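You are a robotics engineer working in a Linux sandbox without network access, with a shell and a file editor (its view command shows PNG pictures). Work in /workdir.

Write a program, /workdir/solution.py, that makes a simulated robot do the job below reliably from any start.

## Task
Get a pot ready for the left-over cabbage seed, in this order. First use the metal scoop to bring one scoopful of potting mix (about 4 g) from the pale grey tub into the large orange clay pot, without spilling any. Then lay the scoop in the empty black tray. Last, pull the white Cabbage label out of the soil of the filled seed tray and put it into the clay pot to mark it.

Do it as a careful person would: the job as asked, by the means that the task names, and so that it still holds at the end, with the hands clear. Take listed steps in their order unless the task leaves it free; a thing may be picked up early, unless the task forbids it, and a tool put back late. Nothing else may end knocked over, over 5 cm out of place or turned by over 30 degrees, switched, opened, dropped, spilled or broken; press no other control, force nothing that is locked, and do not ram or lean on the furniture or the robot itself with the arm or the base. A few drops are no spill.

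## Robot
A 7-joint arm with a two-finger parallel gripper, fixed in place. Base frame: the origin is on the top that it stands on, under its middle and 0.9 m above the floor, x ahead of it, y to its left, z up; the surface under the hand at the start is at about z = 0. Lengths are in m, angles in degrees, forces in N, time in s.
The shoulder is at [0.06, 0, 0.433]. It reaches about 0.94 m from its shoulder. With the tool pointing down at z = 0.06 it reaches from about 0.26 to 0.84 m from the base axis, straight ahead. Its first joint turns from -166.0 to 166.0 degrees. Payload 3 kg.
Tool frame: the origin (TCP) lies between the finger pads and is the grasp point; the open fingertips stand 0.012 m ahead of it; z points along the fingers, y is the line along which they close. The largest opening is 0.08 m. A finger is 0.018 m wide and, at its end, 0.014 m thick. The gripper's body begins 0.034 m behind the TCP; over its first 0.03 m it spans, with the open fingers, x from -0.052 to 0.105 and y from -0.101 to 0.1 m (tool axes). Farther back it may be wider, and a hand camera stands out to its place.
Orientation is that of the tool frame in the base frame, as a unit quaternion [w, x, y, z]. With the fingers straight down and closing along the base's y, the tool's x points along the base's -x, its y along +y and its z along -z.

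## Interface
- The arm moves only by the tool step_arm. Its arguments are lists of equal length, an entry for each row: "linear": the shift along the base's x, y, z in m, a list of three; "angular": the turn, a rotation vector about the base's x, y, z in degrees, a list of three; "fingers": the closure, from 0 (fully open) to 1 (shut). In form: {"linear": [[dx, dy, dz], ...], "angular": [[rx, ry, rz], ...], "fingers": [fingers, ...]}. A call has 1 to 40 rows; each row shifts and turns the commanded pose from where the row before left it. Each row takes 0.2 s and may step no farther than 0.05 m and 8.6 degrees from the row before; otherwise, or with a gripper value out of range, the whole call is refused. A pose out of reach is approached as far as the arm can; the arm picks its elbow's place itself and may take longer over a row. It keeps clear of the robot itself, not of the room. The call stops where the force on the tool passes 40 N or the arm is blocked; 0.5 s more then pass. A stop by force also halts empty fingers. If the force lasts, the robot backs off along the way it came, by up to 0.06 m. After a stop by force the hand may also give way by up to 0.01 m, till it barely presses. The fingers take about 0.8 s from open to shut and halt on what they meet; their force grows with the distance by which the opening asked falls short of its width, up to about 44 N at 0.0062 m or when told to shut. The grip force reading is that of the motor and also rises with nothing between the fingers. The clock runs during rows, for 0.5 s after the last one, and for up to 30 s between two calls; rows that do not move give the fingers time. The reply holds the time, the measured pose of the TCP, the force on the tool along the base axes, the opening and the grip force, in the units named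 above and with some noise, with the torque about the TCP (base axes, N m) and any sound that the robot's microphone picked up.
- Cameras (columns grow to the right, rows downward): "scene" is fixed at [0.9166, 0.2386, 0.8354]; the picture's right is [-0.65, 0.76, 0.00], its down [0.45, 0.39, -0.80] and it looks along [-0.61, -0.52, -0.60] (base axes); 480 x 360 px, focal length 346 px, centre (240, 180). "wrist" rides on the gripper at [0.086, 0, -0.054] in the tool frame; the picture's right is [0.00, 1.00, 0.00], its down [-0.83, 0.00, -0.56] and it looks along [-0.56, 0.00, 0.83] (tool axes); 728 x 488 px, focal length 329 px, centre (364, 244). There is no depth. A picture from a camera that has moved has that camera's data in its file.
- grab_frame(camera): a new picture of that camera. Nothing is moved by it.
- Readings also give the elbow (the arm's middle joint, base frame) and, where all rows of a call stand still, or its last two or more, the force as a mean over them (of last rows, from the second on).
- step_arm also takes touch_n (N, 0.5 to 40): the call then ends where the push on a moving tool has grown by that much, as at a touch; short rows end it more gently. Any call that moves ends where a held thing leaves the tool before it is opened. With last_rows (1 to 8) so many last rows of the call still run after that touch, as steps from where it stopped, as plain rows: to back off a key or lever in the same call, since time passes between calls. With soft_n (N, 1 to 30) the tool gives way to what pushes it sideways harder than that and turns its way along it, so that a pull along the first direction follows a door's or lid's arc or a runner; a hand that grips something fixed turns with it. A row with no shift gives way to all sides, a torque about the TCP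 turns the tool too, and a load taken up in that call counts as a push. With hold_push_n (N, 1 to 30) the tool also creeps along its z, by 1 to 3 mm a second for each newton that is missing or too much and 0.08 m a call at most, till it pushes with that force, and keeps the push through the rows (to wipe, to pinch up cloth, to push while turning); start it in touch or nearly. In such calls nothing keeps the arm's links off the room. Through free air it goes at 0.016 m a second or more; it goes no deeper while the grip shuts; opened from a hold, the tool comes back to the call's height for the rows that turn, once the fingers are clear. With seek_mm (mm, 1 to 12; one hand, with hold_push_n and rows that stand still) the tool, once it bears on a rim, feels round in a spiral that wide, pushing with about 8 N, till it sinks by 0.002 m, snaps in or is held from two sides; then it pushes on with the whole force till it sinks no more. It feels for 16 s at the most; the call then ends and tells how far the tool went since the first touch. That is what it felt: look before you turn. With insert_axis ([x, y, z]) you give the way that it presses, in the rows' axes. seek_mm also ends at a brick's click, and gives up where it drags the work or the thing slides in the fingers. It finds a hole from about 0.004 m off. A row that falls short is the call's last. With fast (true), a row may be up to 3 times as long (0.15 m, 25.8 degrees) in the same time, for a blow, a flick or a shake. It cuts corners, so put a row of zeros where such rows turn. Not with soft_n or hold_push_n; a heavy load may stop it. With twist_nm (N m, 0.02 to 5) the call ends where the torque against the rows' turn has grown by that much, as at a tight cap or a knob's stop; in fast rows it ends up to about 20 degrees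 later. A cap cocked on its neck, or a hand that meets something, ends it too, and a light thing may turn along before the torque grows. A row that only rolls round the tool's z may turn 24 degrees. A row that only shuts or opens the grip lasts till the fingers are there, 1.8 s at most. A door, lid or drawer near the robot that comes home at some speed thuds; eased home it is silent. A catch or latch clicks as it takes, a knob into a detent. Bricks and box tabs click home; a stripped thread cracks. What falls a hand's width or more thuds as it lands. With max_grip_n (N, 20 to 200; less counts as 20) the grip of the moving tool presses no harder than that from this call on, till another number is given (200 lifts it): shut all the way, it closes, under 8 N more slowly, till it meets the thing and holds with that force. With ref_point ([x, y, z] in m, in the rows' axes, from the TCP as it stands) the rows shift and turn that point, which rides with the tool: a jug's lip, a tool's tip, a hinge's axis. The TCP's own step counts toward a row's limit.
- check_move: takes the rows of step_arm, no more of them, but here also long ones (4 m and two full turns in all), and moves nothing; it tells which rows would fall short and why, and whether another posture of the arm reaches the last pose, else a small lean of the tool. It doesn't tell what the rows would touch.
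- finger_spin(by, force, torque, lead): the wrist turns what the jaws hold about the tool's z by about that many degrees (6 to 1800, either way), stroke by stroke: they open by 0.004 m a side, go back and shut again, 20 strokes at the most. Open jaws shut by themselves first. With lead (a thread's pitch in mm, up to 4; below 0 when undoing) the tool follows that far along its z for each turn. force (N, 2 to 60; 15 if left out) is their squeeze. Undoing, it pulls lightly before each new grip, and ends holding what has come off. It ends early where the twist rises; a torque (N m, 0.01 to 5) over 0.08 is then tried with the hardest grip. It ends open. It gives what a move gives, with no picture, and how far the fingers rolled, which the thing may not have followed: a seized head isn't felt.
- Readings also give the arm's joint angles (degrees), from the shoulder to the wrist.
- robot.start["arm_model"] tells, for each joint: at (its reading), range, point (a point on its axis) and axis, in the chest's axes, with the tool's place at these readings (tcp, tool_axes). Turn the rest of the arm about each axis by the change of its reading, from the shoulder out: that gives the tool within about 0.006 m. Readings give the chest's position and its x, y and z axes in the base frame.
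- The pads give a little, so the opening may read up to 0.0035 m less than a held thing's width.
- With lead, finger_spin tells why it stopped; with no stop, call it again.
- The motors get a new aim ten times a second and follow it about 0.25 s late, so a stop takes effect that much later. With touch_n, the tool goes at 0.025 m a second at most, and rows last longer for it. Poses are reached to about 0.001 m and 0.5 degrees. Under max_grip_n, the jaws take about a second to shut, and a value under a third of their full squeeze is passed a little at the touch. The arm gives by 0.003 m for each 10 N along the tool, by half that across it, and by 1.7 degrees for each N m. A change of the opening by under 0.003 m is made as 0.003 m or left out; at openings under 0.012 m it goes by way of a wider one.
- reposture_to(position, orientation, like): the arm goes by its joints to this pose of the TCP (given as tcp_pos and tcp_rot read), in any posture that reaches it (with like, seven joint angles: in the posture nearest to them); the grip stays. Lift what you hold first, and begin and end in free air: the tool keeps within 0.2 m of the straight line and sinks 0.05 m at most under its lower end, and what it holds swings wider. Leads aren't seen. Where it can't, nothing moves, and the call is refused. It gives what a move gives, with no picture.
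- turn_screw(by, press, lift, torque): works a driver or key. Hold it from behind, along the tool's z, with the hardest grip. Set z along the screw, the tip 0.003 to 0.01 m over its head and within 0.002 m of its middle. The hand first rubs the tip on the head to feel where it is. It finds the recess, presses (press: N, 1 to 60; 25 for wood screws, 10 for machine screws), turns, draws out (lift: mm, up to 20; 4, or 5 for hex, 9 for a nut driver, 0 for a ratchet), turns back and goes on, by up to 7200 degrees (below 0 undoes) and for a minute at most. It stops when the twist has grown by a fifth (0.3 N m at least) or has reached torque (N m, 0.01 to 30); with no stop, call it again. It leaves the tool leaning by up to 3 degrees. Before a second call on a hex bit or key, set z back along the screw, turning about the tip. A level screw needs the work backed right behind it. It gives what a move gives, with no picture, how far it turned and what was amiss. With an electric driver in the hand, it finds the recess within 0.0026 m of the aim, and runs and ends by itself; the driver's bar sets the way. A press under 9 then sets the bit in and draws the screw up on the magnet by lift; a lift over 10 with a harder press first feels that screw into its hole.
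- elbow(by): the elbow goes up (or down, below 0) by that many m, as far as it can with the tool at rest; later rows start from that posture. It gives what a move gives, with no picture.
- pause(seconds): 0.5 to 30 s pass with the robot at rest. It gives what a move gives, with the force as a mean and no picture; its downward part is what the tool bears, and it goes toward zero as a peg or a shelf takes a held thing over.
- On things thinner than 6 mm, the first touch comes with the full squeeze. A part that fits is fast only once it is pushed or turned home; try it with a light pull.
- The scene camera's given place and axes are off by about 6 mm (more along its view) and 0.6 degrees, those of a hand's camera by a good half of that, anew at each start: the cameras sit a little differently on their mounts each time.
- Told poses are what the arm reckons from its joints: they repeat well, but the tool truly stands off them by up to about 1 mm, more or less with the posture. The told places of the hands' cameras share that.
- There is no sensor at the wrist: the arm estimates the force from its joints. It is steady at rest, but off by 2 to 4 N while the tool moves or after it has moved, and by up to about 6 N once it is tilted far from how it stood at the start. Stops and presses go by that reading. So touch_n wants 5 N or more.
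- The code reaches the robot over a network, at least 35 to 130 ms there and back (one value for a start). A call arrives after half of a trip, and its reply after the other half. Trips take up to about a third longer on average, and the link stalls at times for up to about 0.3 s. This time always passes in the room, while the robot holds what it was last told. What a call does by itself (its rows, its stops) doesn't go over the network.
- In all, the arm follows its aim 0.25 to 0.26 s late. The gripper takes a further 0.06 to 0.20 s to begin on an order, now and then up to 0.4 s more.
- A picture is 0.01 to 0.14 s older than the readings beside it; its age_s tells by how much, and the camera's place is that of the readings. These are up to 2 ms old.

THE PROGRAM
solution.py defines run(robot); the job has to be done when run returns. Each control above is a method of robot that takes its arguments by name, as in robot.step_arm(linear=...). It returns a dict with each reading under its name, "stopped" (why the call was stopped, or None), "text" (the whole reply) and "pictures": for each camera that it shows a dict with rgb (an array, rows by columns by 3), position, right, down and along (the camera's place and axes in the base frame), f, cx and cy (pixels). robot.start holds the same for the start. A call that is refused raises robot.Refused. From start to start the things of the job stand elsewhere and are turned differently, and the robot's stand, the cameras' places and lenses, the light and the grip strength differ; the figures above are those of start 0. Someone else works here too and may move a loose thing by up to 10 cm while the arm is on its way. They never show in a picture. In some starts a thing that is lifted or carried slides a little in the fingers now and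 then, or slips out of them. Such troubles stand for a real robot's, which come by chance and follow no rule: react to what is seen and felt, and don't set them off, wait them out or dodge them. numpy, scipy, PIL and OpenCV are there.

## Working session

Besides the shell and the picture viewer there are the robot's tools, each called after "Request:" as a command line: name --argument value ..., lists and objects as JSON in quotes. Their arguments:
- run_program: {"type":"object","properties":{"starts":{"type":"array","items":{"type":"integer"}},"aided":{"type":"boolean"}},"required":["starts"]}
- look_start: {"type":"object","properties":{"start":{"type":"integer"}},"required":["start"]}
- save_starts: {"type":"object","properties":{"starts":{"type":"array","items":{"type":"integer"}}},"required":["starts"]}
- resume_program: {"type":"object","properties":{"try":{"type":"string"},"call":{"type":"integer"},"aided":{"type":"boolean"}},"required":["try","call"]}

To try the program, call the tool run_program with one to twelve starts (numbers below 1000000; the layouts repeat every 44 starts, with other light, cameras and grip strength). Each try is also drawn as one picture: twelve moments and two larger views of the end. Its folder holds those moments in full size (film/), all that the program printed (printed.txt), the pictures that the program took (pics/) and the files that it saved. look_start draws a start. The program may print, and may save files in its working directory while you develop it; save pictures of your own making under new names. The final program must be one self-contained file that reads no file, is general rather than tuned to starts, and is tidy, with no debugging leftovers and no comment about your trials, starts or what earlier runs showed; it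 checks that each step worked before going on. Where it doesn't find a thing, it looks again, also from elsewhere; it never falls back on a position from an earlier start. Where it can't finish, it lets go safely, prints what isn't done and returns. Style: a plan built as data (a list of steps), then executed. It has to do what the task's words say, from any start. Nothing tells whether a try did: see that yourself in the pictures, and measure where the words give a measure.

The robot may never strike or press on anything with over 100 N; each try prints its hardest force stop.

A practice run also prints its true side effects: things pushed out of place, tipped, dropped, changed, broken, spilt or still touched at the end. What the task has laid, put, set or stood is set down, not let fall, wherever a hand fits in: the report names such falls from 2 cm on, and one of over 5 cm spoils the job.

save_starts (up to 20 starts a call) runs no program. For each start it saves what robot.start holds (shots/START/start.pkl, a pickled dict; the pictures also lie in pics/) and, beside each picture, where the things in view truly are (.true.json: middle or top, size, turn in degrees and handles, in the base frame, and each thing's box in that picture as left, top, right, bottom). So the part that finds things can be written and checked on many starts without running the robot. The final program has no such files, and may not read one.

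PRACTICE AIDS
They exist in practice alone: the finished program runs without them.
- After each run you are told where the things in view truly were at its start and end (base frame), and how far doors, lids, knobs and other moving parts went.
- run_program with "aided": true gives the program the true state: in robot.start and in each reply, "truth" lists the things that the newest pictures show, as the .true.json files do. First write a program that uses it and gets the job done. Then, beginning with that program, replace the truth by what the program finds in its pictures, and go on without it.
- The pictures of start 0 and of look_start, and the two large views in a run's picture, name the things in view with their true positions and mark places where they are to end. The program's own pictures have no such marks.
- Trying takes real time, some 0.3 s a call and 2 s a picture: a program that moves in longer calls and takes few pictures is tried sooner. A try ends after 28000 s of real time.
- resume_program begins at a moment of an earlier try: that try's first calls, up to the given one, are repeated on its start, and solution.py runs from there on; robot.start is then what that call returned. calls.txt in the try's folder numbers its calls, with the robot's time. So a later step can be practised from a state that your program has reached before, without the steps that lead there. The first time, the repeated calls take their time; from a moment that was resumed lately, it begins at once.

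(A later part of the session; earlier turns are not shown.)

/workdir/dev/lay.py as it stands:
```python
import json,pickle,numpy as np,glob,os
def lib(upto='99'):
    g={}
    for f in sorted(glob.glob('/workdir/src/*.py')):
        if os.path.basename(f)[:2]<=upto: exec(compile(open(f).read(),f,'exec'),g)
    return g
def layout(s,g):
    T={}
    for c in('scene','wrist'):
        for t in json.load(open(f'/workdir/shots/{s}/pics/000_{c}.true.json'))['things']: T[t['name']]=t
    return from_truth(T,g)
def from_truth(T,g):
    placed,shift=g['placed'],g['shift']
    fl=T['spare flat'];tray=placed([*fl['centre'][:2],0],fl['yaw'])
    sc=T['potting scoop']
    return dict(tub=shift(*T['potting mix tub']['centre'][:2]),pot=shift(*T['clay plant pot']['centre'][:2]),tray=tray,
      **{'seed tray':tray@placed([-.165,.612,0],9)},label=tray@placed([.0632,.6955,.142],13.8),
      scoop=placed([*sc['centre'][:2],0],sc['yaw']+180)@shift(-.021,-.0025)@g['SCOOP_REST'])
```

```bash
cd /workdir && cat src/60_moves.py
```

```text
# ---------------------------------------------------------------- grips and paths

def lifted(poses, *heights):
    return [shift(z=height) @ poses for height in heights]


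def riding(balls, grip):
    """A held thing's balls in the tool frame; a grip is the tool's pose in the thing's frame."""
    return np.column_stack([carry(inverse(grip), balls[:, :3]), balls[:, 3]]).tolist()


def handle_grip(back, lean, roll, flip):
    return shift(-back, 0, 0.001) @ turn('x', roll) @ turn('y', -lean) @ turn('z', flip) @ DOWN


def working_grips():
    """Grips from behind, in which the hand's camera looks into the bowl."""
    choices = list(product((0.05, 0.043), (57, 53), (0, -11, 11, -22, 22)))
    return (np.array([handle_grip(back, lean, roll, 180) for back, lean, roll in choices]),
            np.array([(0.05 - back) * 20 + (57 - lean) / 20 + abs(roll) / 80 for back, lean, roll in choices]))


def fetching_grips():
    """Any grip on the handle, which serves to set the scoop elsewhere."""
    choices = list(product((0.025, 0.045, 0.07), (-30, 0, 30), range(0, 360, 24), (0, 180)))
    return (np.array([handle_grip(*choice) for choice in choices]),
            np.array([back + abs(lean) / 300 for back, lean, _, _ in choices]))


def label_grips():
    """Pinches of the label's faces at a top corner; a slight skew gains reach."""
    choices = list(product((-1, 1), range(10, 91, 10), (0, -3, 3, -6, 6, -9, 9), (0, 180), (0.004, 0.008, 0.012)))
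    grips = [shift(0, -side * aside, aside / 2 - 0.01) @ turn('z', side * 90 + skew) @ turn('y', dip + 90)
             @ turn('z', flip) for side, dip, skew, flip, aside in choices]
    return np.array(grips), np.array([(skew / 7) ** 2 + aside * 40 + (90 - dip) / 200
                                      for _, dip, skew, _, aside in choices])


# A path of the scoop lists, for its lip: the way ahead of a vessel's axis, the height, the pitch and the roll.
def hovering(shape):
    """Nose up over a vessel, where the camera sees the rim on both sides of the handle."""
    return 0.06, shape['height'] + 0.065, -10, 0


def digging_path(height):
    return [hovering(VESSELS['tub']), (0, 0.17, 55, 0), (0, 0.06, 62, 0),
            (0.003, height, 60, 0), (0.035, height, 48, 0), (0.035, 0.08, 42, 0),
            (0.025, 0.14, 25, 0), (0.02, 0.18, -5, 0), (0.02, 0.21, -15, 0), (0.02, 0.27, -42, 0), (0.02, 0.21, -15, 0)]


def pouring_path(shape, side):
    """The lip curls up and keeps mix back, so the scoop is rolled over as well as tipped."""
    path = [(0.01, 0.05, -8, 0), (0, 0.01, 18, 0), (0, -0.008, 35, 0), (0.012, -0.022, 47, 30),
            (0.015, -0.022, 47, 140), (0.015, 0.06, 47, 140)]
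    return [hovering(shape)] + [(ahead, shape['height'] + height, pitch, side * roll)
                                for ahead, height, pitch, roll in path]


def scoop_moves(paths, place, grip):
    """Each of the paths at a place, from every side that faces the robot."""
    yaws = heading(place[:3, 3] - SHOULDER) + np.arange(-105, 106, 15)
    keys = [[placed(place[:3, 3], yaw) @ placed((ahead, 0, height), 0, pitch) @ shift(*-SCOOP_LIP) @ turn('x', roll) @ grip
             for ahead, height, pitch, roll in path] for yaw, path in product(yaws, paths)]
    return Moves(np.swapaxes(keys, 0, 1), 0.0, finger_balls(0.022), gap=0.008)


def pouring_moves(scene, name, grip):
    return scoop_moves([pouring_path(VESSELS[name], side) for side in (-1, 1)], scene[name], grip)


def looking_moves(target, bearing, back, height):
    """Poses that show a target clear of the fingers, from above and back along a bearing."""
    tools, prices = [], []
    for swing, part, roll in product((0, -15, 15), (1, 0.75, 1.25), range(0, 360, 45)):
        eye = target - unit(bearing + swing) * back * part + [0, 0, height]
        dip = np.degrees(np.arctan2(height, back * part))
        tools.append(placed(eye, bearing + swing, dip + 90) @ turn('z', roll) @ turn('x', -8) @ inverse(HAND_CAMERA))
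        prices.append(abs(swing) / 150 + abs(part - 1) / 3)
    return Moves([tools], np.array(prices), finger_balls(0.08), gap=0.03)


def scoop_room(poses, scene):
    """Distance from scoops in these poses to the things around them, the bench left aside."""
    points = carry(np.array(poses), SCOOP_BALLS[:, :3])
    return (things_gap(points, scene) - SCOOP_BALLS[:, 3]).min(axis=-1)


def headroom(poses, scene):
    """The least room that scoops have while they are lifted straight up."""
    return scoop_room(lifted(poses, 0.02, 0.05, 0.08, 0.11), scene).min(axis=0)


def route_is_free(route, scene):
    return scoop_room(dense(route, 0.02), scene).min() > min(0.012, scoop_room(route[0], scene) - 0.002)


def grasping_moves(poses, grips, prices):
    tools = (poses[:, None] @ grips).reshape(-1, 4, 4)
    return Moves(lifted(tools, 0.11, 0.04, 0), np.tile(prices, len(poses)), finger_balls(0.044), gap=0.002)


def taking_moves(scene):
    return grasping_moves(scene['scoop'][None], *working_grips())


def regrasp_places(scene, near):
    """Free places between the stand and the tub where the scoop can be given a working grip, and their costs."""
    toward = shift(SHOULDER[0]) @ turn('z', heading(scene['tub'][:3, 3] - SHOULDER))
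    poses = np.array([toward @ placed((x, y, 0), yaw) @ inverse(SCOOP_MIDDLE) @ SCOOP_REST for x, y, yaw
                      in product(np.arange(0.15, 0.56, 0.05), np.arange(-0.2, 0.21, 0.05), range(0, 360, 20))])
    poses = poses[np.minimum(scoop_room(poses, scene), headroom(poses, scene)) > 0.03]
    moves = grasping_moves(poses, working_grips()[0][:1], [0.0])
    moves.gap = 0.004
    index, cost = moves.possible(scene, near, 2500)
    return poses[index], cost


def fetching_moves(scene, near):
    """Take the scoop any way that suits and set it down for a working grip."""
    scoop = scene['scoop']
    grips, prices = fetching_grips()
    index, prices = grasping_moves(scoop[None], grips, prices).possible(scene, near, 900)
    grips, prices = grips[index[prices < 1]][:30], prices[prices < 1][:30]
    places, costs = regrasp_places(scene, near)
    if not len(grips) or not len(places):
        raise Unreachable('the handle lies out of reach')
    costs = costs + rows_along([scoop, places]) / 60
    routes = []
    for i, lift in product(cheapest(costs, 60), (0.015, 0.15)):
        route = [scoop, shift(z=lift) @ scoop, *lifted(places[i], lift, 0.012, 0.001)]
        if route_is_free(route, scene):
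            routes.append((route, costs[i] + lift * 5))
    choices = list(product(zip(grips, prices), sorted(routes, key=lambda route: route[1])[:24]))
    keys = [lifted(scoop @ grip, 0.11, 0.04) + [pose @ grip for pose in route] + lifted(route[-1] @ grip, 0.11)
            for (grip, _), (route, _) in choices]
    if not choices:
        raise Unreachable('the scoop cannot be lifted here')
    prices = np.array([price + cost for (_, price), (_, cost) in choices])
    return Moves(np.swapaxes(keys, 0, 1), prices, finger_balls(0.044), gap=0.002)


def drawing_moves(scene, near):
    """Press the shut fingers into the bowl and draw the scoop out to where its handle lies free."""
    scoop = scene['scoop']
    floor = placed(scoop[:3, 3], heading(scoop[:3, 0])) @ shift(z=BOWL[:, 3].min())
    presses = np.array([floor @ placed((x, 0, 0), toward, lean) @ turn('z', spin)
                        @ shift(z=0.012 + 0.007 * np.tan(np.radians(lean))) @ DOWN for x, lean, toward, spin
                        in product((0.05, 0.07), (10, 22, 33), range(0, 360, 20), (0, -25, 25, 180))])
    hand = [(0, y, -0.02, 0.012) for y in (-0.012, 0.012)]
    index, costs = Moves(lifted(presses, 0.09, 0), 0.0, hand, gap=0.004).possible(scene, near, 1500)
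    pulls = []
    for bearing, length in product(range(0, 360, 15), (0.07, 0.1, 0.13, 0.16)):
        pull = shift(*unit(bearing) * length)
        handle = carry(pull @ scoop, [(-0.04, 0, 0.04)])[0]
        cramp = max(0, 0.3 - np.hypot(*(handle - SHOULDER)[:2])) + max(0, 0.1 - things_gap(handle, scene))
        if route_is_free([scoop, pull @ scoop], scene):
            pulls.append((pull, 15 * cramp + 2 * length))
    choices = list(product(index[:30], sorted(pulls, key=lambda pull: pull[1])[:16]))
    if not choices:
        raise Unreachable('the scoop lies out of reach')
    keys = [lifted(presses[i], 0.09, 0.012, 0) + lifted(pull @ presses[i], 0, 0.11) for i, (pull, _) in choices]
    return Moves(np.swapaxes(keys, 0, 1), np.array([price for _, (_, price) in choices]), hand, gap=0.004)


def laying_moves(scene, grip):
    poses = np.array([scene['tray'] @ placed((x, y, TRAY_FLOOR), yaw) @ inverse(SCOOP_MIDDLE) @ SCOOP_REST
                      for x, y, yaw in product(np.linspace(-0.12, 0.12, 7), (-0.03, 0, 0.03), range(0, 360, 15))])
    room = scoop_room(poses, scene)
    poses, room = poses[room > 0.02], room[room > 0.02]
    return Moves(lifted(poses @ grip, 0.13, 0.014, 0.001), np.exp(-room / 0.025), finger_balls(0.04), gap=0.002)


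def pulling_moves(scene):
    grips, prices = label_grips()
    return Moves(lifted(scene['label'] @ grips, 0.06, 0.045, 0.03, 0.015, 0), prices, finger_balls(0.026))


def planting_moves(scene, grip):
    """The label as deep in the pot as the hand allows."""
    turns = [placed((0, 0, 0), yaw, pitch, roll) @ shift(z=0.05) @ grip
             for yaw, pitch, roll in product(range(0, 360, 20), (0, -20, 20), range(-75, 76, 15))]
    choices = list(product(np.arange(0.066, 0.125, 0.007), [tool for tool in turns if tool[2, 2] < -0.7]))
    tools = np.array([scene['pot'] @ shift(z=height) @ tool for height, tool in choices])
    return Moves(lifted(tools, 0.12, 0.02, 0), np.array([height * 40 for height, _ in choices]),
                 finger_balls(0.014) + riding(LABEL_BALLS, grip), gap=0.005)
```

```bash
cd /workdir && cat src/70_job.py dev/trace.py
```

```text
# ---------------------------------------------------------------- what the robot knows of the job

FOUND, READY, SCOOP_HELD, FILLED = 'things found', 'scoop within reach', 'scoop in hand', 'scoop filled'
POURED, LAID, LABEL_HELD = 'mix in the pot', 'scoop in the tray', 'label in hand'
MARKED, CLEAR = 'label in the pot', 'hand clear'
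SCOOPFUL = 4.0
SURVEY = [(0, 0.55), (30, 0.62), (0, 0.27), (-30, 0.62), (50, 0.27), (-50, 0.27), (75, 0.55), (-75, 0.55),
          (115, 0.45), (-115, 0.45)]  # bearing from the tub and distance of the spots to look at


def gap_between(keys, others):
    return np.linalg.norm((np.array(keys) - others)[:, :3, 3], axis=1).max()


class Job:
    """The arm, the places of the things, and what is done so far."""

    def __init__(self, robot):
        self.robot, self.arm = robot, Arm(robot)
        picture = self.picture()
        self.white = white_of(picture)
        self.mount = camera_mount(View(picture, self.white, np.eye(4)))
        self.scene, self.facts = {}, set()
        self.grip, self.taken_at = np.eye(4), None
        self.lip_height = 0.03

    def picture(self):
        return self.robot.grab_frame(camera='wrist')['pictures']['wrist']

    def view(self):
        """A new picture; it also tells how a held scoop sits in the fingers now."""
        self.arm.wait(0.5)
        view = View(self.picture(), self.white, self.mount).hide_robot(self.arm.opening)
        if SCOOP_HELD in self.facts:
            fit = scoop_in_hand(view, self.grip)
            if fit.edge > 0.45:
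                self.hold(SCOOP_BALLS, inverse(fit.pose) @ view.tool)
            scoop = view.tool @ inverse(self.grip)
            view.hide(carry(scoop, SCOOP_BALLS[:-len(HANDLE), :3]))
            view.hide(carry(scoop, corners((-0.085, -0.011, -0.011), (0, 0.011, 0.011))))
        return view

    def hold(self, balls, grip):
        self.grip, self.arm.held = grip, riding(balls, grip)

    def travel(self, moves, then=None):
        """Go to the start of the best of some moves; a filled scoop stays level on the way."""
        if FILLED in self.facts:
            return self.arm.glide(moves, self.scene)
        return self.arm.approach(moves, self.scene, then)

    def look_at(self, target, swing, back, height):
        """A view of a point from the robot's side or swung round it, as a list; empty if it can't be had."""
        bearing = heading(target - SHOULDER) + swing
        if SCOOP_HELD in self.facts:
            beside = shift(*target[:2]) @ shift(*unit(bearing + 90) * 0.14)
            moves = scoop_moves([[(0, max(0.28, height - 0.15), -10, 0)]], beside, self.grip)
        else:
            moves = looking_moves(target, bearing, back, height)
        try:
            self.travel(moves)
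        except Unreachable:
            return []
        return [self.view()]

    def locate(self, name, views, area, reach, seen=0.6):
        fit = found(LOOKS[name], views, area, reach) if views else None
        if fit and fit.holds(seen):
            self.scene[name] = fit.pose
            return True
        return False

    def find(self, name, last=None):
        """Look for a thing around its last place, from one side after another."""
        last = self.scene[name][:3, 3] * [1, 1, 0] if last is None else last * [1, 1, 0]
        near = np.hypot(*(last - SHOULDER)[:2]) < 0.4
        height = 0.55 if 'tray' in name else 0.33
        views = []
        for swing, reach in ((0, 0.14), (80, 0.2), (-80, 0.3), (180, 0.4)):
            views += self.look_at(last, swing + 180 * near, 0.1, min(0.62, height + reach - 0.14))
            if self.locate(name, views, shift(*last), (reach, reach)):
                return views
        self.scene.pop(name, None)
        self.facts.discard(FOUND)
        raise Setback(f'the {name} is not to be seen')

    def lined_up(self, name, moves, then=None, freedom=None):
        """Go to the start of a move at a thing, look again, and fit the move to what is seen."""
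        place, grip = self.scene[name], self.grip
        keys = np.array(moves[self.travel(moves, then)])
        fit = fitted(LOOKS[name], place, [self.view()], freedom)
        if fit.holds(0.2):
            self.scene[name] = fit.pose
        elif fit.seen > 0.2:
            if name != 'label':
                self.find(name)
            raise Setback(f'the {name} was not where it had been')
        adapted = self.scene[name] @ inverse(place) @ keys @ inverse(grip) @ self.grip
        if gap_between(keys, adapted) > 0.02:
            raise Setback(f'the way to the {name} has changed')
        return list(adapted)

    def pinch(self, name, balls, least, most):
        """Shut the fingers on a thing and check by their opening that they have it."""
        self.arm.set_fingers(1.0)
        if not least < self.arm.opening < most:
            self.arm.open(min(0.08, self.arm.opening + 0.025))
            raise Setback(f'the fingers missed the {name}')
        self.taken_at = self.arm.aim
        self.hold(balls, inverse(self.scene[name]) @ self.arm.aim)

    def reach_down(self, keys):
        if self.arm.move(keys, 0.01, touch_n=12):
            raise Setback('something was in the way of the fingers')

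    def set_down(self, keys, opening):
        """Lower a held thing through two poses, the last of them by touch, and let go."""
        self.arm.move(keys[:1], 0.02)
        self.arm.move(keys[1:], 0.004, touch_n=7)
        self.arm.open(opening)
        self.facts -= {READY, SCOOP_HELD, FILLED, LABEL_HELD}

    def rise(self):
        if self.arm.aim[2, 3] < 0.3:
            self.arm.move(lifted(self.arm.aim, 0.12), 0.02)


# ---------------------------------------------------------------- the steps

def survey(job):
    """Look over the bench until all the things are found."""
    wanted = {'tub', 'pot', 'tray', 'seed tray'} | (set() if job.facts & {SCOOP_HELD, LAID} else {'scoop'})
    views, facing = [job.view()], heading(job.arm.pose[:3, 3] - SHOULDER)
    for count, (bearing, distance) in enumerate(SURVEY):
        if 'tub' in job.scene:
            facing = heading(job.scene['tub'][:3, 3] - SHOULDER)
        spot = SHOULDER * [1, 1, 0] + unit(facing + bearing) * distance
        views += job.look_at(spot, 0, 0.07, 0.65) if distance > 0.4 else job.look_at(spot, 180, 0.13, 0.5)
        for name in sorted((wanted | {'green pot'} if count >= 3 else {'tub'}) - set(job.scene)):
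            job.locate(name, views, shift(0.25), (0.8, 1.0), seen=0.8)
        if wanted <= set(job.scene):
            return
    raise Setback('not found: ' + ', '.join(sorted(wanted - set(job.scene))))


def bring_scoop_into_reach(job):
    """Move the scoop, where it lies awkwardly, until its handle can be taken from behind."""
    for _ in range(5):
        job.find('scoop')
        costs = taking_moves(job.scene).possible(job.scene, job.arm.joints, 900)[1]
        if headroom(job.scene['scoop'], job.scene) > 0.008 and (costs < 1).any():
            return
        try:
            fetch_scoop(job)
        except Unreachable:
            draw_scoop(job)
    raise Setback('the scoop did not come into reach')


def fetch_scoop(job):
    moves = fetching_moves(job.scene, job.arm.joints)
    keys = job.lined_up('scoop', moves)
    job.arm.open(0.044)
    job.reach_down(keys[1:3])
    job.pinch('scoop', SCOOP_BALLS, 0.011, 0.026)
    job.arm.move(keys[3:5], 0.025, 6)
    job.set_down(keys[5:7], 0.044)
    job.scene['scoop'] = job.arm.aim @ inverse(job.grip)
    job.arm.move(keys[7:], 0.02)


def draw_scoop(job):
    keys = job.lined_up('scoop', drawing_moves(job.scene, job.arm.joints))
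    job.arm.open(0)
    job.arm.move(keys[1:2], 0.02)
    job.arm.move(lifted(keys[2], -0.006), 0.002, touch_n=6)
    press = shift(z=job.arm.pose[2, 3] - keys[2][2, 3] - 0.0005)
    job.arm.move([press @ keys[2], press @ keys[3]], 0.008)
    job.scene['scoop'] = keys[3] @ inverse(keys[2]) @ job.scene['scoop']
    job.arm.move(keys[4:], 0.02)


def take_scoop(job):
    job.facts.discard(READY)
    keys = job.lined_up('scoop', taking_moves(job.scene))
    job.arm.open(0.044)
    job.reach_down(keys[1:])
    job.pinch('scoop', SCOOP_BALLS, 0.016, 0.026)
    job.arm.move(keys[:1], 0.02)


def fill_scoop(job):
    """Dig until the bowl holds about a scoopful; what is too much or too little goes back."""
    for attempt in range(10):
        job.view()
        moves = scoop_moves([digging_path(job.lip_height)], job.scene['tub'], job.grip)
        keys = job.lined_up('tub', moves, then=pouring_moves(job.scene, 'pot', job.grip))
        job.arm.move(keys[1:3], 0.03)
        job.arm.move(keys[3:6], 0.006, 2)
        job.arm.move(keys[6:9], 0.015, 4)
        job.facts.add(FILLED)
        grams = weigh(job, keys[8], keys[9])
        if abs(grams - SCOOPFUL) < 0.6 + 0.1 * attempt:
            return
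        job.lip_height = np.clip(job.lip_height + np.clip((grams - SCOOPFUL) * 0.001, -0.004, 0.004), 0.016, 0.05)
        tip_out(job, 'tub')
    raise Setback('no dig brought up a scoopful')


def weigh(job, level, back):
    """Tip the bowl back by degrees until the mix spreads out in it, and judge it by the area that it covers."""
    loads = []
    for pose in between(level, back, 1, 2.0)[6:]:
        job.arm.move([pose], 0.02, 4)
        view = job.view()
        grams, at_lip = load_of(view, view.tool @ inverse(job.grip))
        loads.append(grams)
    job.arm.move([level], 0.02, 4)
    return max(loads)


def tip_out(job, name):
    keys = job.lined_up(name, pouring_moves(job.scene, name, job.grip))
    job.arm.move(keys[1:2], 0.02, 5)
    job.arm.move(keys[2:5], 0.008, 3)
    job.arm.move(keys[5:6], 0.008, 6)
    job.facts.discard(FILLED)
    if name == 'pot':
        job.facts.add(POURED)
    job.arm.wait(0.5)
    job.arm.move([keys[6], keys[1]], 0.03)


def pour_into_pot(job):
    tip_out(job, 'pot')


def lay_scoop(job):
    job.view()
    keys = job.lined_up('tray', laying_moves(job.scene, job.grip))
    job.set_down(keys[1:], 0.04)
    job.scene['scoop'] = job.arm.aim @ inverse(job.grip)
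    job.arm.move(keys[:1], 0.02)
    if not job.locate('scoop', [job.view()], shift(*job.scene['scoop'][:2, 3], TRAY_FLOOR), (0.05, 0.05)):
        job.find('scoop')
    outline = carry(inverse(job.scene['tray']) @ job.scene['scoop'], SCOOP_BALLS[:, :3])
    if (np.abs(outline[:, :2]) > TRAY_HALF[:2]).any():
        raise Setback('the scoop does not lie in the tray')


def find_label(job):
    views = job.find('seed tray')
    tray = job.scene['seed tray']
    ends = carry(tray, [(x, 0, SEED_TRAY_HEIGHT) for x in (-0.17, 0.17)])
    ends = sorted(ends, key=lambda end: -np.linalg.norm(end - SHOULDER))
    for end, swing in product(ends, (-25, 25, 70)):
        views += job.look_at(end, swing, 0.2, 0.3)
        if job.locate('label', views, tray, TRAY_HALF[:2], seen=1.2):
            middle = job.scene['label'][:3, 3] - [0, 0, 0.025]
            close = [view for swing in (0, -45, 45) for view in job.look_at(middle, swing, 0.17, 0.17)]
            if job.locate('label', close, shift(*middle[:2]), (0.03, 0.03), seen=1.5):
                job.scene['label'] = fitted(LOOKS['label'], job.scene['label'], close,
                                            (0.002, 0.002, 0.003, 2, 2, 5), count=400).pose
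                return
    raise Setback('the label is not to be seen')


def pull_label(job):
    find_label(job)
    keys = job.lined_up('label', pulling_moves(job.scene), freedom=(0.002, 0, 0, 0, 0, 0))
    job.arm.open(0.026)
    job.reach_down(keys[1:])
    job.pinch('label', LABEL_BALLS, 0.0003, 0.004)
    job.arm.move(keys[:1], 0.008)
    job.arm.move(lifted(keys[0], 0.02))


def put_label_in_pot(job):
    keys = job.lined_up('pot', planting_moves(job.scene, job.grip))
    job.set_down(keys[1:], 0.014)
    job.arm.move(keys[:1], 0.02)
    job.arm.open(0.08)
    if label_shows_in(job.view(), job.scene['pot']):
        return
    for swing in (0, 90, -90):
        if any(label_shows_in(view, job.scene['pot']) for view in job.look_at(job.scene['pot'][:3, 3], swing, 0.1, 0.36)):
            return
    raise Setback('the label does not show in the pot')


def move_clear(job):
    job.rise()


def let_go(job):
    """Put back whatever is in the hand."""
    if FILLED in job.facts:
        with suppress(Setback):
            tip_out(job, 'tub')
    if job.arm.held:
        with suppress(Setback):
            job.arm.approach(Moves(lifted(job.taken_at[None], 0.11)), job.scene)
        with suppress(Setback):
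            job.arm.move(lifted(job.arm.aim, -0.3), 0.005, touch_n=7)
        job.arm.open(job.arm.opening + 0.02)
    job.rise()


# ---------------------------------------------------------------- the plan

@dataclass(frozen=True)
class Step:
    action: object
    result: str
    needless_after: tuple = ()
    attempts: int = 5


PLAN = [
    Step(survey, FOUND, (MARKED,), attempts=3),
    Step(bring_scoop_into_reach, READY, (SCOOP_HELD, LAID), attempts=8),
    Step(take_scoop, SCOOP_HELD, (LAID,), attempts=8),
    Step(fill_scoop, FILLED, (POURED,), attempts=8),
    Step(pour_into_pot, POURED),
    Step(lay_scoop, LAID),
    Step(pull_label, LABEL_HELD, (MARKED,)),
    Step(put_label_in_pot, MARKED),
    Step(move_clear, CLEAR),
]


def open_steps(job):
    return [step for step in PLAN if not job.facts & {step.result, *step.needless_after}]


def run(robot):
    job, tried = Job(robot), Counter()
    while steps := open_steps(job):
        step = steps[0]
        if tried[step] == step.attempts:
            with suppress(Setback, robot.Refused):
                let_go(job)
            print('Not done:', ', '.join(step.result for step in steps))
            return
        tried[step] += 1
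        try:
            step.action(job)
            job.facts.add(step.result)
        except (Setback, robot.Refused) as trouble:
            print(f'{step.action.__name__}: {trouble}')
            if not job.arm.held:
                job.facts -= {READY, SCOOP_HELD, FILLED, LABEL_HELD}
            with suppress(Setback, robot.Refused):
                job.rise()
    print('Done.')


# ---- dev tracing
import builtins,time,os,pickle
_log=open('log.txt','w')
def log(*a):builtins.print(*a,file=_log,flush=True)
def print(*a):
    log('!!',*a);builtins.print(*a)
def _p(P):return '[%.4f %.4f %.4f y%.1f p%.1f r%.1f]'%(*P[:3,3],heading(P[:3,0]),np.degrees(np.arcsin(-np.clip(P[2,0],-1,1))),np.degrees(np.arctan2(P[2,1],P[2,2])))
_note=Arm.note
def note(s,l):
    log('   t',l['time_s'],l['tcp_pos'],l['joint angles'],'F',l['ft_force'],'w',l['gripper_width'],l['stopped'] or '',l.get('sound',''));return _note(s,l)
Arm.note=note
_N=[0]
_pic=Job.picture
def picture(s):
    _N[0]+=1;log('PIC',_N[0]);return _pic(s)
Job.picture=picture
def _name(l):return next((k for k,v in LOOKS.items() if v is l),'?')
def _fit(f):return '%s e%.2f t%.2f s%.2f'%(_p(f.pose),f.edge,f.tint,f.seen)
_found,_fitted,_depth=found,fitted,[0]
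def found(l,*a):
    _depth[0]+=1;f=_found(l,*a);_depth[0]-=1;log(' found',_name(l),_fit(f));return f
def fitted(l,p,*a,**k):
    f=_fitted(l,p,*a,**k)
    if not _depth[0] and _name(l)!='?':log(' fitted',_name(l),_fit(f),'moved %.1f'%(1e3*np.linalg.norm((f.pose-p)[:3,3])))
    return f
_hand=scoop_in_hand
def scoop_in_hand(v,g):
    f=_hand(v,g);D=inverse(handle_grip(.05,57,0,180)@inverse(v.tool)@f.pose)
    log(' hand',_fit(f),'grip',(inverse(f.pose)@v.tool)[:3,3].round(4),'dip %.1f'%np.degrees(np.arcsin(-(inverse(f.pose)@v.tool)[2,2])));return f
_load=load_of
def load_of(v,s):
    r=_load(v,s);log(' load %.2f g lip %.2f pitch %.1f'%(*r[:2],np.degrees(np.arcsin(-s[2,0]))));return r
_shows=label_shows_in
def label_shows_in(*a):
    r=_shows(*a);log(' label shows',r);return r
def _traced(f):
    def w(job,*a):
        log('##',f.__name__,a if a and isinstance(a[0],str) else '','t',job.arm.reading['time_s'],'lip %.4f'%job.lip_height);return f(job,*a)
    w.__name__=f.__name__;return w
fetch_scoop,draw_scoop,tip_out,weigh=map(_traced,(fetch_scoop,draw_scoop,tip_out,weigh))
PLAN=[replace(s,action=_traced(s.action)) for s in PLAN]
```

```bash
cd /workdir && ls runs | tail -8; ls runs/019_start27; grep -v '^   t\|^PIC' runs/019_start27/log.txt | cut -c1-150; cat runs/019_start27/printed.txt | tail -30
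```

```text
018_start26
018_start27
018_start28
018_start29
018_start30
018_start31
019_start27
019_start8
calls.txt
film
film.png
log.txt
pics
printed.txt
solution.py
## survey  t 0.0 lip 0.0300
 found tub [0.3699 -0.3983 0.0000 y0.0 p-0.0 r0.0] e0.58 t0.96 s2.00
 found green pot [0.2059 -0.7976 0.0000 y0.0 p-0.0 r0.0] e0.51 t0.95 s2.92
 found pot [0.3811 -0.5973 0.0000 y0.0 p-0.0 r0.0] e0.56 t1.00 s4.17
 found scoop [0.3047 0.0138 0.0246 y76.2 p0.0 r-11.9] e0.74 t0.92 s3.44
 found seed tray [0.7014 -0.2838 0.0000 y98.9 p-0.0 r0.0] e0.99 t0.75 s2.64
 found tray [0.0912 -0.4482 0.0000 y89.9 p-0.0 r0.0] e1.08 t0.89 s3.14
## bring_scoop_into_reach  t 22.7 lip 0.0300
 found scoop [0.3015 0.0140 0.0246 y75.7 p-0.0 r-2.7] e0.63 t0.96 s1.00
## take_scoop  t 39.9 lip 0.0300
 fitted scoop [0.3033 0.0135 0.0246 y75.4 p-0.0 r-11.5] e0.74 t0.98 s1.00 moved 1.9
## fill_scoop  t 55.1 lip 0.0300
 hand [0.2856 0.0180 0.1331 y76.7 p1.3 r-13.4] e0.87 t0.98 s0.75 grip [-0.0486  0.0003  0.0001] dip 31.1
 hand [0.3064 -0.4241 0.1721 y22.9 p-10.6 r-0.7] e0.84 t0.98 s0.75 grip [-0.0489  0.0001  0.0011] dip 31.5
 fitted tub [0.3696 -0.4007 0.0000 y0.0 p-0.0 r0.0] e0.64 t0.93 s0.46 moved 2.4
## weigh  t 76.2 lip 0.0300
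 hand [0.2803 -0.4377 0.1961 y22.7 p-28.2 r0.9] e0.79 t0.98 s0.75 grip [-0.049   0.0003  0.0016] dip 31.3
 load 1.63 g lip 0.83 pitch -28.2
 hand [0.2820 -0.4373 0.1960 y23.0 p-29.9 r-0.1] e0.80 t0.98 s0.74 grip [-0.0487  0.0005  0.0012] dip 31.1
 load 1.58 g lip 0.83 pitch -29.9
 hand [0.2827 -0.4364 0.1963 y22.8 p-31.7 r0.3] e0.83 t0.98 s0.75 grip [-0.0486  0.0001  0.0009] dip 30.9
 load 1.55 g lip 0.82 pitch -31.7
 hand [0.2832 -0.4360 0.1963 y22.9 p-33.8 r-0.2] e0.80 t0.98 s0.75 grip [-0.0485  0.0002  0.0007] dip 30.9
 load 1.57 g lip 0.83 pitch -33.8
 hand [0.2849 -0.4351 0.1968 y22.8 p-35.8 r0.2] e0.81 t0.98 s0.75 grip [-0.0486  0.0001  0.0009] dip 30.9
 load 1.57 g lip 0.83 pitch -35.8
 hand [0.2860 -0.4348 0.1962 y22.8 p-37.1 r0.1] e0.84 t0.98 s0.75 grip [-0.0484  0.0001  0.0006] dip 30.7
 load 1.69 g lip 0.63 pitch -37.1
 hand [0.2876 -0.4343 0.1967 y22.4 p-39.3 r0.9] e0.85 t0.98 s0.75 grip [-0.0486 -0.0002  0.0009] dip 30.8
 load 1.70 g lip 0.63 pitch -39.3
 hand [0.2891 -0.4333 0.1964 y22.9 p-41.6 r0.3] e0.82 t0.98 s0.75 grip [-0.0487  0.0002  0.0013] dip 31.0
 load 1.71 g lip 0.63 pitch -41.6
## tip_out ('tub',) t 94.7 lip 0.0277
 hand [0.3138 -0.4430 0.1724 y37.6 p-10.0 r-0.1] e0.91 t0.98 s0.75 grip [-0.0486  0.0001  0.0011] dip 30.9
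 fitted tub [0.3696 -0.4010 0.0000 y0.0 p-0.0 r0.0] e0.64 t0.94 s0.47 moved 0.3
 hand [0.2754 -0.4716 0.1613 y37.8 p-7.8 r0.9] e0.86 t0.98 s0.75 grip [-0.0488  0.      0.0011] dip 30.6
 hand [0.3051 -0.4252 0.1720 y22.8 p-9.9 r-0.2] e0.86 t0.98 s0.75 grip [-0.0486 -0.      0.0008] dip 30.3
 fitted tub [0.3694 -0.4008 0.0000 y0.0 p-0.0 r0.0] e0.62 t0.91 s0.47 moved 0.3
## weigh  t 132.4 lip 0.0277
 hand [0.2800 -0.4353 0.1960 y22.6 p-28.1 r0.2] e0.79 t0.98 s0.75 grip [-0.0485  0.0001  0.001 ] dip 29.9
 load 2.94 g lip 0.65 pitch -28.1
 hand [0.2817 -0.4354 0.1956 y22.4 p-30.2 r0.5] e0.82 t0.98 s0.75 grip [-0.0488  0.      0.0014] dip 30.0
 load 2.94 g lip 0.65 pitch -30.2
 hand [0.2837 -0.4340 0.1966 y22.8 p-32.2 r0.1] e0.79 t0.98 s0.75 grip [-0.0488  0.0002  0.0015] dip 30.0
 load 2.94 g lip 0.65 pitch -32.2
 hand [0.2841 -0.4340 0.1968 y22.5 p-34.0 r0.2] e0.84 t0.98 s0.75 grip [-0.0486 -0.0001  0.0011] dip 29.9
 load 2.90 g lip 0.66 pitch -34.0
 hand [0.2862 -0.4330 0.1966 y22.3 p-35.9 r0.9] e0.82 t0.98 s0.75 grip [-0.0489 -0.0002  0.0018] dip 30.1
 load 2.93 g lip 0.66 pitch -35.9
 hand [0.2862 -0.4329 0.1971 y22.3 p-37.5 r0.9] e0.87 t0.98 s0.75 grip [-0.0484 -0.0001  0.0007] dip 29.7
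 load 3.60 g lip 0.00 pitch -37.5
 hand [0.2877 -0.4321 0.1974 y22.7 p-39.5 r0.6] e0.78 t0.98 s0.75 grip [-0.0486  0.      0.0006] dip 29.6
 load 4.82 g lip 0.00 pitch -39.5
 hand [0.2906 -0.4312 0.1985 y22.6 p-40.6 r1.1] e0.75 t0.98 s0.75 grip [-0.0505  0.0001 -0.0001] dip 29.0
 load 4.60 g lip 0.00 pitch -40.6
## tip_out ('tub',) t 151.1 lip 0.0285
 hand [0.3140 -0.4411 0.1727 y37.7 p-10.2 r-0.1] e0.88 t0.98 s0.75 grip [-0.0505  0.0002  0.    ] dip 29.1
 fitted tub [0.3700 -0.4008 0.0000 y0.0 p-0.0 r0.0] e0.65 t0.93 s0.49 moved 0.5
 hand [0.2713 -0.4717 0.1614 y38.1 p-8.9 r0.5] e0.86 t0.98 s0.75 grip [-0.0491 -0.0001  0.0021] dip 30.0
 hand [0.3031 -0.4249 0.1740 y23.1 p-9.4 r0.3] e0.89 t0.98 s0.75 grip [-0.0487  0.      0.0011] dip 29.5
 fitted tub [0.3694 -0.4009 0.0000 y0.0 p-0.0 r0.0] e0.62 t0.92 s0.47 moved 0.6
## weigh  t 188.8 lip 0.0285
 hand [0.2789 -0.4350 0.1969 y22.6 p-28.7 r1.1] e0.81 t0.98 s0.75 grip [-0.0492 -0.      0.0025] dip 29.7
 load 1.58 g lip 0.90 pitch -28.7
 hand [0.2800 -0.4340 0.1973 y22.9 p-30.2 r0.2] e0.79 t0.98 s0.75 grip [-0.0489  0.0001  0.0018] dip 29.3
 load 1.52 g lip 0.91 pitch -30.2
 hand [0.2813 -0.4343 0.1973 y22.9 p-32.0 r-0.0] e0.78 t0.98 s0.75 grip [-0.0488 -0.      0.0016] dip 29.3
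 load 1.53 g lip 0.91 pitch -32.0
 hand [0.2827 -0.4332 0.1982 y22.8 p-33.7 r0.2] e0.80 t0.98 s0.75 grip [-0.0486 -0.0001  0.0013] dip 29.2
 load 1.52 g lip 0.90 pitch -33.7
 hand [0.2843 -0.4330 0.1980 y22.7 p-35.9 r0.5] e0.79 t0.98 s0.75 grip [-0.0488  0.      0.0017] dip 29.3
 load 1.57 g lip 0.90 pitch -35.9
 hand [0.2852 -0.4320 0.1985 y22.9 p-37.8 r0.4] e0.82 t0.98 s0.75 grip [-0.0488 -0.      0.0018] dip 29.3
 load 1.52 g lip 0.84 pitch -37.8
 hand [0.2869 -0.4316 0.1980 y23.0 p-40.1 r0.3] e0.81 t0.98 s0.75 grip [-0.0489  0.      0.0021] dip 29.5
 load 1.56 g lip 0.84 pitch -40.1
 hand [0.2875 -0.4313 0.1985 y22.7 p-41.8 r0.4] e0.77 t0.98 s0.75 grip [-0.0489 -0.0001  0.002 ] dip 29.5
 load 1.56 g lip 0.84 pitch -41.8
## tip_out ('tub',) t 207.7 lip 0.0261
 hand [0.3132 -0.4401 0.1735 y38.0 p-9.7 r0.4] e0.89 t0.98 s0.75 grip [-0.049  0.     0.002] dip 29.4
 fitted tub [0.3690 -0.4006 0.0000 y0.0 p-0.0 r0.0] e0.63 t0.96 s0.47 moved 0.5
 hand [0.2720 -0.4703 0.1630 y38.0 p-7.7 r0.1] e0.89 t0.98 s0.75 grip [-0.049  -0.0001  0.0019] dip 29.3
 hand [0.3022 -0.4245 0.1739 y23.3 p-9.4 r0.4] e0.90 t0.98 s0.75 grip [-0.0488  0.0001  0.0013] dip 29.0
 fitted tub [0.3694 -0.4009 0.0000 y0.0 p-0.0 r0.0] e0.61 t0.92 s0.47 moved 0.5
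## weigh  t 245.9 lip 0.0261
 hand [0.2780 -0.4351 0.1974 y22.7 p-28.1 r0.1] e0.82 t0.98 s0.75 grip [-0.0488  0.0001  0.0015] dip 28.7
 load 1.36 g lip 0.92 pitch -28.1
 hand [0.2798 -0.4344 0.1972 y22.9 p-30.0 r-0.1] e0.84 t0.98 s0.75 grip [-0.049   0.0002  0.0018] dip 28.7
 load 1.39 g lip 0.92 pitch -30.0
 hand [0.2807 -0.4337 0.1971 y22.5 p-31.8 r0.3] e0.79 t0.98 s0.75 grip [-0.049  -0.0001  0.0019] dip 28.8
 load 1.38 g lip 0.92 pitch -31.8
 hand [0.2816 -0.4328 0.1977 y23.2 p-33.6 r-0.1] e0.85 t0.98 s0.75 grip [-0.0488 -0.0001  0.0016] dip 28.7
 load 1.44 g lip 0.92 pitch -33.6
 hand [0.2835 -0.4324 0.1975 y22.6 p-35.7 r0.1] e0.78 t0.98 s0.75 grip [-0.0488 -0.0003  0.0018] dip 28.8
 load 1.43 g lip 0.92 pitch -35.7
 hand [0.2851 -0.4321 0.1970 y22.6 p-38.1 r-0.0] e0.82 t0.98 s0.75 grip [-0.0491 -0.0003  0.0022] dip 29.0
 load 1.52 g lip 0.93 pitch -38.1
 hand [0.2874 -0.4311 0.1995 y22.9 p-38.6 r0.8] e0.83 t0.98 s0.75 grip [-0.0507 -0.0001  0.0004] dip 27.9
 load 2.06 g lip 0.00 pitch -38.6
 hand [0.2880 -0.4305 0.1995 y23.0 p-40.6 r0.6] e0.84 t0.98 s0.75 grip [-0.0507  0.0002  0.0004] dip 27.9
 load 2.08 g lip 0.00 pitch -40.6
## tip_out ('tub',) t 264.2 lip 0.0242
 hand [0.3121 -0.4403 0.1729 y37.9 p-9.8 r0.0] e0.90 t0.98 s0.75 grip [-0.0507  0.0001  0.0005] dip 28.0
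 fitted tub [0.3689 -0.4006 0.0000 y0.0 p-0.0 r0.0] e0.56 t0.94 s0.48 moved 0.6
 hand [0.2713 -0.4705 0.1627 y38.2 p-8.3 r0.0] e0.87 t0.98 s0.75 grip [-0.0488 -0.0001  0.0016] dip 28.7
 hand [0.3039 -0.4233 0.1733 y23.1 p-9.1 r0.7] e0.89 t0.98 s0.75 grip [-0.0489 -0.      0.0016] dip 28.5
 fitted tub [0.3696 -0.4005 0.0000 y0.0 p-0.0 r0.0] e0.64 t0.93 s0.47 moved 0.6
## weigh  t 302.2 lip 0.0242
 hand [0.2794 -0.4342 0.1967 y23.1 p-28.1 r0.8] e0.80 t0.98 s0.75 grip [-0.0493  0.0003  0.0024] dip 28.6
 load 3.01 g lip 0.77 pitch -28.1
 hand [0.2805 -0.4335 0.1973 y23.2 p-29.8 r0.1] e0.80 t0.98 s0.75 grip [-0.049   0.0001  0.0019] dip 28.3
 load 2.98 g lip 0.78 pitch -29.8
 hand [0.2821 -0.4329 0.1972 y23.2 p-31.9 r-0.4] e0.77 t0.98 s0.75 grip [-0.0491  0.0001  0.0021] dip 28.4
 load 2.97 g lip 0.78 pitch -31.9
 hand [0.2828 -0.4322 0.1973 y23.1 p-33.7 r-0.2] e0.78 t0.98 s0.75 grip [-0.0491 -0.0002  0.0021] dip 28.3
 load 2.99 g lip 0.78 pitch -33.7
 hand [0.2847 -0.4320 0.1977 y23.1 p-35.4 r-0.3] e0.79 t0.98 s0.75 grip [-0.0491 -0.0001  0.0021] dip 28.3
 load 2.99 g lip 0.77 pitch -35.4
 hand [0.2856 -0.4309 0.1975 y23.4 p-37.5 r-0.7] e0.79 t0.98 s0.75 grip [-0.0491 -0.0001  0.002 ] dip 28.3
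 load 2.99 g lip 0.77 pitch -37.5
 hand [0.2873 -0.4307 0.1976 y23.1 p-39.0 r-0.1] e0.78 t0.98 s0.75 grip [-0.0491 -0.0001  0.0019] dip 28.1
 load 4.71 g lip 0.13 pitch -39.0
 hand [0.2888 -0.4297 0.1990 y23.5 p-40.2 r-0.3] e0.80 t0.98 s0.75 grip [-0.0508  0.0001  0.0003] dip 27.2
 load 4.59 g lip 0.13 pitch -40.2
## pour_into_pot  t 320.6 lip 0.0242
## tip_out ('pot',) t 320.6 lip 0.0242
 hand [0.3122 -0.6094 0.2012 y13.9 p-9.9 r0.2] e0.91 t0.98 s0.75 grip [-0.0508  0.0002  0.0006] dip 27.4
 fitted pot [0.3823 -0.5998 0.0000 y0.0 p-0.0 r0.0] e0.48 t0.92 s0.47 moved 2.8
## lay_scoop  t 341.3 lip 0.0242
 hand [0.2622 -0.6247 0.1899 y13.6 p-8.2 r0.8] e0.90 t0.98 s0.75 grip [-0.0491 -0.0001  0.002 ] dip 28.2
 hand [0.0894 -0.4252 0.1627 y90.2 p1.1 r-10.3] e0.91 t0.98 s0.75 grip [-0.0488 -0.0001  0.0012] dip 27.7
 fitted tray [0.0907 -0.4496 0.0000 y89.9 p-0.0 r0.0] e1.09 t0.53 s0.49 moved 1.5
 hand [0.1249 -0.5124 0.3963 y36.5 p-10.0 r0.6] e0.86 t0.98 s0.75 grip [-0.0493 -0.0002  0.0024] dip 28.0
 found tray [0.1204 -0.5133 0.0000 y89.8 p-0.0 r0.0] e0.78 t0.83 s0.40
 hand [-0.0156 -0.3575 0.4572 y24.2 p-9.5 r0.5] e0.90 t0.98 s0.75 grip [-0.0492 -0.      0.0021] dip 27.8
 found tray [0.0906 -0.4604 0.0000 y90.0 p-0.0 r0.0] e1.00 t0.84 s0.62
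!! lay_scoop: the tray was not where it had been
## lay_scoop  t 364.2 lip 0.0242
 hand [-0.0157 -0.3575 0.4573 y24.1 p-9.5 r0.5] e0.90 t0.98 s0.75 grip [-0.0491 -0.      0.002 ] dip 27.7
 hand [0.0889 -0.4365 0.1630 y90.0 p0.9 r-10.2] e0.92 t0.98 s0.75 grip [-0.0488  0.      0.0015] dip 27.6
 fitted tray [0.0909 -0.4592 0.0000 y90.0 p-0.0 r0.0] e1.08 t0.42 s0.49 moved 1.2
 hand [0.1223 -0.5228 0.3958 y36.1 p-9.7 r0.7] e0.86 t0.98 s0.75 grip [-0.0494 -0.0002  0.0025] dip 27.7
 found tray [0.1193 -0.4496 0.0000 y90.2 p-0.0 r0.0] e0.81 t0.76 s0.43
 hand [-0.0156 -0.3687 0.4561 y23.6 p-9.6 r0.7] e0.87 t0.98 s0.75 grip [-0.0494 -0.0003  0.0027] dip 27.8
 found tray [0.0905 -0.4497 0.0000 y90.0 p-0.0 r0.0] e1.06 t0.81 s0.65
!! lay_scoop: the tray was not where it had been
## lay_scoop  t 378.4 lip 0.0242
 hand [-0.0156 -0.3686 0.4561 y23.6 p-9.6 r0.7] e0.87 t0.98 s0.75 grip [-0.0494 -0.0003  0.0027] dip 27.8
 hand [0.0884 -0.4269 0.1631 y90.2 p1.0 r-10.6] e0.90 t0.98 s0.75 grip [-0.0487  0.0001  0.0012] dip 27.3
 fitted tray [0.0905 -0.4491 0.0000 y90.0 p-0.0 r0.0] e1.09 t0.43 s0.49 moved 0.6
 hand [0.1239 -0.5136 0.3958 y36.4 p-10.0 r0.0] e0.86 t0.98 s0.75 grip [-0.0494 -0.0001  0.0026] dip 27.7
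 found tray [0.1200 -0.5134 0.0000 y89.8 p-0.0 r0.0] e0.77 t0.83 s0.39
 hand [-0.0160 -0.3594 0.4562 y23.6 p-9.4 r0.8] e0.92 t0.98 s0.75 grip [-0.0494 -0.0001  0.0026] dip 27.6
 found tray [0.0905 -0.4497 0.0000 y90.0 p-0.0 r0.0] e1.04 t0.81 s0.62
!! lay_scoop: the tray was not where it had been
## lay_scoop  t 392.9 lip 0.0242
 hand [-0.0159 -0.3594 0.4561 y23.6 p-9.4 r0.9] e0.92 t0.98 s0.75 grip [-0.0494 -0.0002  0.0026] dip 27.6
 hand [0.0887 -0.4270 0.1625 y90.1 p0.7 r-10.5] e0.90 t0.98 s0.75 grip [-0.049  -0.0002  0.0019] dip 27.4
 fitted tray [0.0905 -0.4487 0.0000 y90.0 p-0.0 r0.0] e1.09 t0.49 s0.49 moved 0.9
 hand [0.1232 -0.5138 0.3960 y36.5 p-9.8 r0.3] e0.87 t0.98 s0.75 grip [-0.0492 -0.0002  0.0024] dip 27.4
 found tray [0.1204 -0.5131 0.0000 y89.7 p-0.0 r0.0] e0.77 t0.83 s0.39
 hand [-0.0161 -0.3592 0.4564 y23.8 p-9.6 r0.6] e0.92 t0.98 s0.75 grip [-0.0493 -0.0002  0.0025] dip 27.4
 found tray [0.0907 -0.4497 0.0000 y90.0 p-0.0 r0.0] e1.06 t0.82 s0.62
!! lay_scoop: the tray was not where it had been
## lay_scoop  t 407.2 lip 0.0242
 hand [-0.0161 -0.3593 0.4565 y23.9 p-9.5 r0.7] e0.93 t0.98 s0.75 grip [-0.0492 -0.0001  0.0024] dip 27.3
 hand [0.0881 -0.4269 0.1623 y90.3 p1.0 r-10.6] e0.91 t0.98 s0.75 grip [-0.0489 -0.0002  0.0017] dip 27.1
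 fitted tray [0.0906 -0.4489 0.0000 y89.9 p-0.0 r0.0] e1.08 t0.52 s0.49 moved 0.8
 hand [0.1240 -0.5144 0.3955 y36.4 p-9.7 r0.4] e0.85 t0.98 s0.75 grip [-0.0494 -0.0002  0.0026] dip 27.3
 found tray [0.1202 -0.5131 0.0000 y89.8 p-0.0 r0.0] e0.80 t0.83 s0.39
 hand [-0.0161 -0.3592 0.4557 y24.0 p-9.3 r0.9] e0.92 t0.98 s0.75 grip [-0.0493 -0.0001  0.0024] dip 27.2
 found tray [0.0907 -0.4499 0.0000 y90.0 p-0.0 r0.0] e1.04 t0.79 s0.63
!! lay_scoop: the tray was not where it had been
!! Not done: scoop in the tray, label in hand, label in the pot, hand clear
lay_scoop: the tray was not where it had been
lay_scoop: the tray was not where it had been
lay_scoop: the tray was not where it had been
lay_scoop: the tray was not where it had been
lay_scoop: the tray was not where it had been
Not done: scoop in the tray, label in hand, label in the pot, hand clear
```

```bash
cd /workdir && cat dev/t5.py dev/data.py dev/mont.py; cat dev/t12.py
```

```text
from data import *
import sys,time
from multiprocessing import Pool
g=lib('50');globals().update(g)
def views(s,P=None):
    P=P or pics(s);w=white_of(P[0]);m=camera_mount(View(P[0],w,np.eye(4)));return [View(p,w,m).hide_robot(.08) for p in P]
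def err(p,T,sym=360):
    T=shift(*T) if T.shape==(3,) else T
    d=inverse(shift(*T[:3,3])@turn('z',heading(T[:3,0])))@p
    return '%5.1f %5.1f %5.1f'%(d[0,3]*1e3,d[1,3]*1e3,(heading(d[:3,0])+sym/2)%sym-sym/2)
def draw(v,look,pose,im=None,col=(0,255,0),z=1):
    im=cv2.resize(v.rgb[...,::-1].astype('u1'),None,fx=z,fy=z,interpolation=cv2.INTER_CUBIC) if im is None else im
    pl=carry(pose,look.edges[:,:3]);p=v.project(pl);n=(v.project(pl+look.edges[:,3:6]@pose[:3,:3].T*.001)-p)*1j;n/=abs(n)+1e-9
    p=p+n*look.edges[:,6]*v.focal/((pl-v.camera[:3,3])@v.camera[:3,2])
    for q in p:cv2.circle(im,(int(((q.real+.5)*z-.5)*16),int(((q.imag+.5)*z-.5)*16)),16,col,-1,cv2.LINE_AA,4)
    return im
def cut(im,p,z,h=200):
    im=np.pad(im,((h,h),(h,h),(0,0)));x,y=int(np.clip(p.real*z,0,im.shape[1]-2*h)),int(np.clip(p.imag*z,0,im.shape[0]-2*h));return im[y:y+2*h,x:x+2*h]
def sheet(ims,cols,out='/tmp/m.png'):
    ims=list(ims)
    while len(ims)%cols:ims.append(ims[0]*0)
    cv2.imwrite(out,np.vstack([np.hstack(ims[i:i+cols]) for i in range(0,len(ims),cols)]))
def one(s):
    V=views(s);T=layout(s,g);o='%2d'%s;S={}
    for k in sys.argv[1].split(','):
        F=found(LOOKS[k],V[:4],shift(.3),(.65,.95)) if k!='label' else found(LOOKS[k],V[:4],S['seed tray'],(.26,.13),8);f=F[0];S[k]=f.pose
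        o+='|%s e%.2f t%.2f s%.1f n%5.2f'%(err(f.pose,T[k],360 if k=='scoop' else 180),f.edge,f.tint,f.seen,F[1].score-f.score)
    return o
if __name__=='__main__':
  with Pool(2) as p:
    for r in p.imap(one,[int(a) for a in sys.argv[2:]] or range(32)):print(r,flush=True)
import os;os.environ['OMP_NUM_THREADS']=os.environ['OPENBLAS_NUM_THREADS']='1'
import glob,numpy as np,cv2
cv2.setNumThreads(1)
from cam import load
from lay import lib,layout
def pics(s):
    d=[d for d in glob.glob('/workdir/runs/01[678]_start%d'%s)][0]
    return [load(f) for f in sorted(glob.glob(d+'/pics/*_wrist.png'))]
import sys,cv2,numpy as np
out,cols,sc=sys.argv[1],int(sys.argv[2]),float(sys.argv[3])
ims=[]
for f in sys.argv[4:]:
    im=cv2.imread(f); im=cv2.resize(im,None,fx=sc,fy=sc,interpolation=cv2.INTER_AREA if sc<1 else cv2.INTER_CUBIC)
    p=f.split('/'); cv2.putText(im,(p[1][-10:] if len(p)>2 else '')+' '+p[-1][:-4],(4,14),0,.45,(0,255,255),1); ims.append(im)
h=max(i.shape[0] for i in ims);w=max(i.shape[1] for i in ims)
ims=[np.pad(i,((0,h-i.shape[0]),(0,w-i.shape[1]),(0,0))) for i in ims]
while len(ims)%cols: ims.append(ims[0]*0)
cv2.imwrite(out,np.vstack([np.hstack(ims[i:i+cols]) for i in range(0,len(ims),cols)]))
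from t5 import *
def hg(back,lean,roll,flip):return shift(-back, 0, 0.001) @ turn('x', roll) @ turn('y', -lean) @ turn('z', flip) @ DOWN
ims=[]
for d,ns in(('013_start27',(8,19,21,37,53,24)),('015_start27',(11,22,58,62,65,77)),('015_start4',(24,35,54,75,78,88))):
    P=[load('/workdir/runs/%s/pics/%03d_wrist.png'%(d,n)) for n in(0,)+ns];w=white_of(P[0]);m=camera_mount(View(P[0],w,np.eye(4)))
    for n,p in zip(ns,P[1:]):
        v=View(p,w,m).hide_robot(.0215);g0=hg(.05,57,0,180);t=time.time();f=scoop_in_hand(v,g0);t=time.time()-t
        D=inverse(v.tool@inverse(g0)@shift(-.05))@f.pose@shift(-.05);gr,lip,light,dark=load_of(v,f.pose)
        print(d,n,(D[:3,3]*1e3).round(1),Rotation.from_matrix(D[:3,:3]).as_rotvec(degrees=True).round(1),'e%.2f t%.2f'%(f.edge,f.tint),'pitch %.1f'%np.degrees(np.arcsin(-f.pose[2,0])),'n %.0f lip %.2f'%(gr/.115,lip),'%.2fs'%t)
        im=draw(v,LOOKS['scoop'],f.pose)[:354,234:494];o=np.vstack([(np.hstack([light*2,dark*255])[::-1]).clip(0,255).astype('u1')]);o=np.pad(o,((0,0),(0,100)))
        ims.append(np.vstack([im,np.dstack([o]*3)]))
sheet(ims,6)
```

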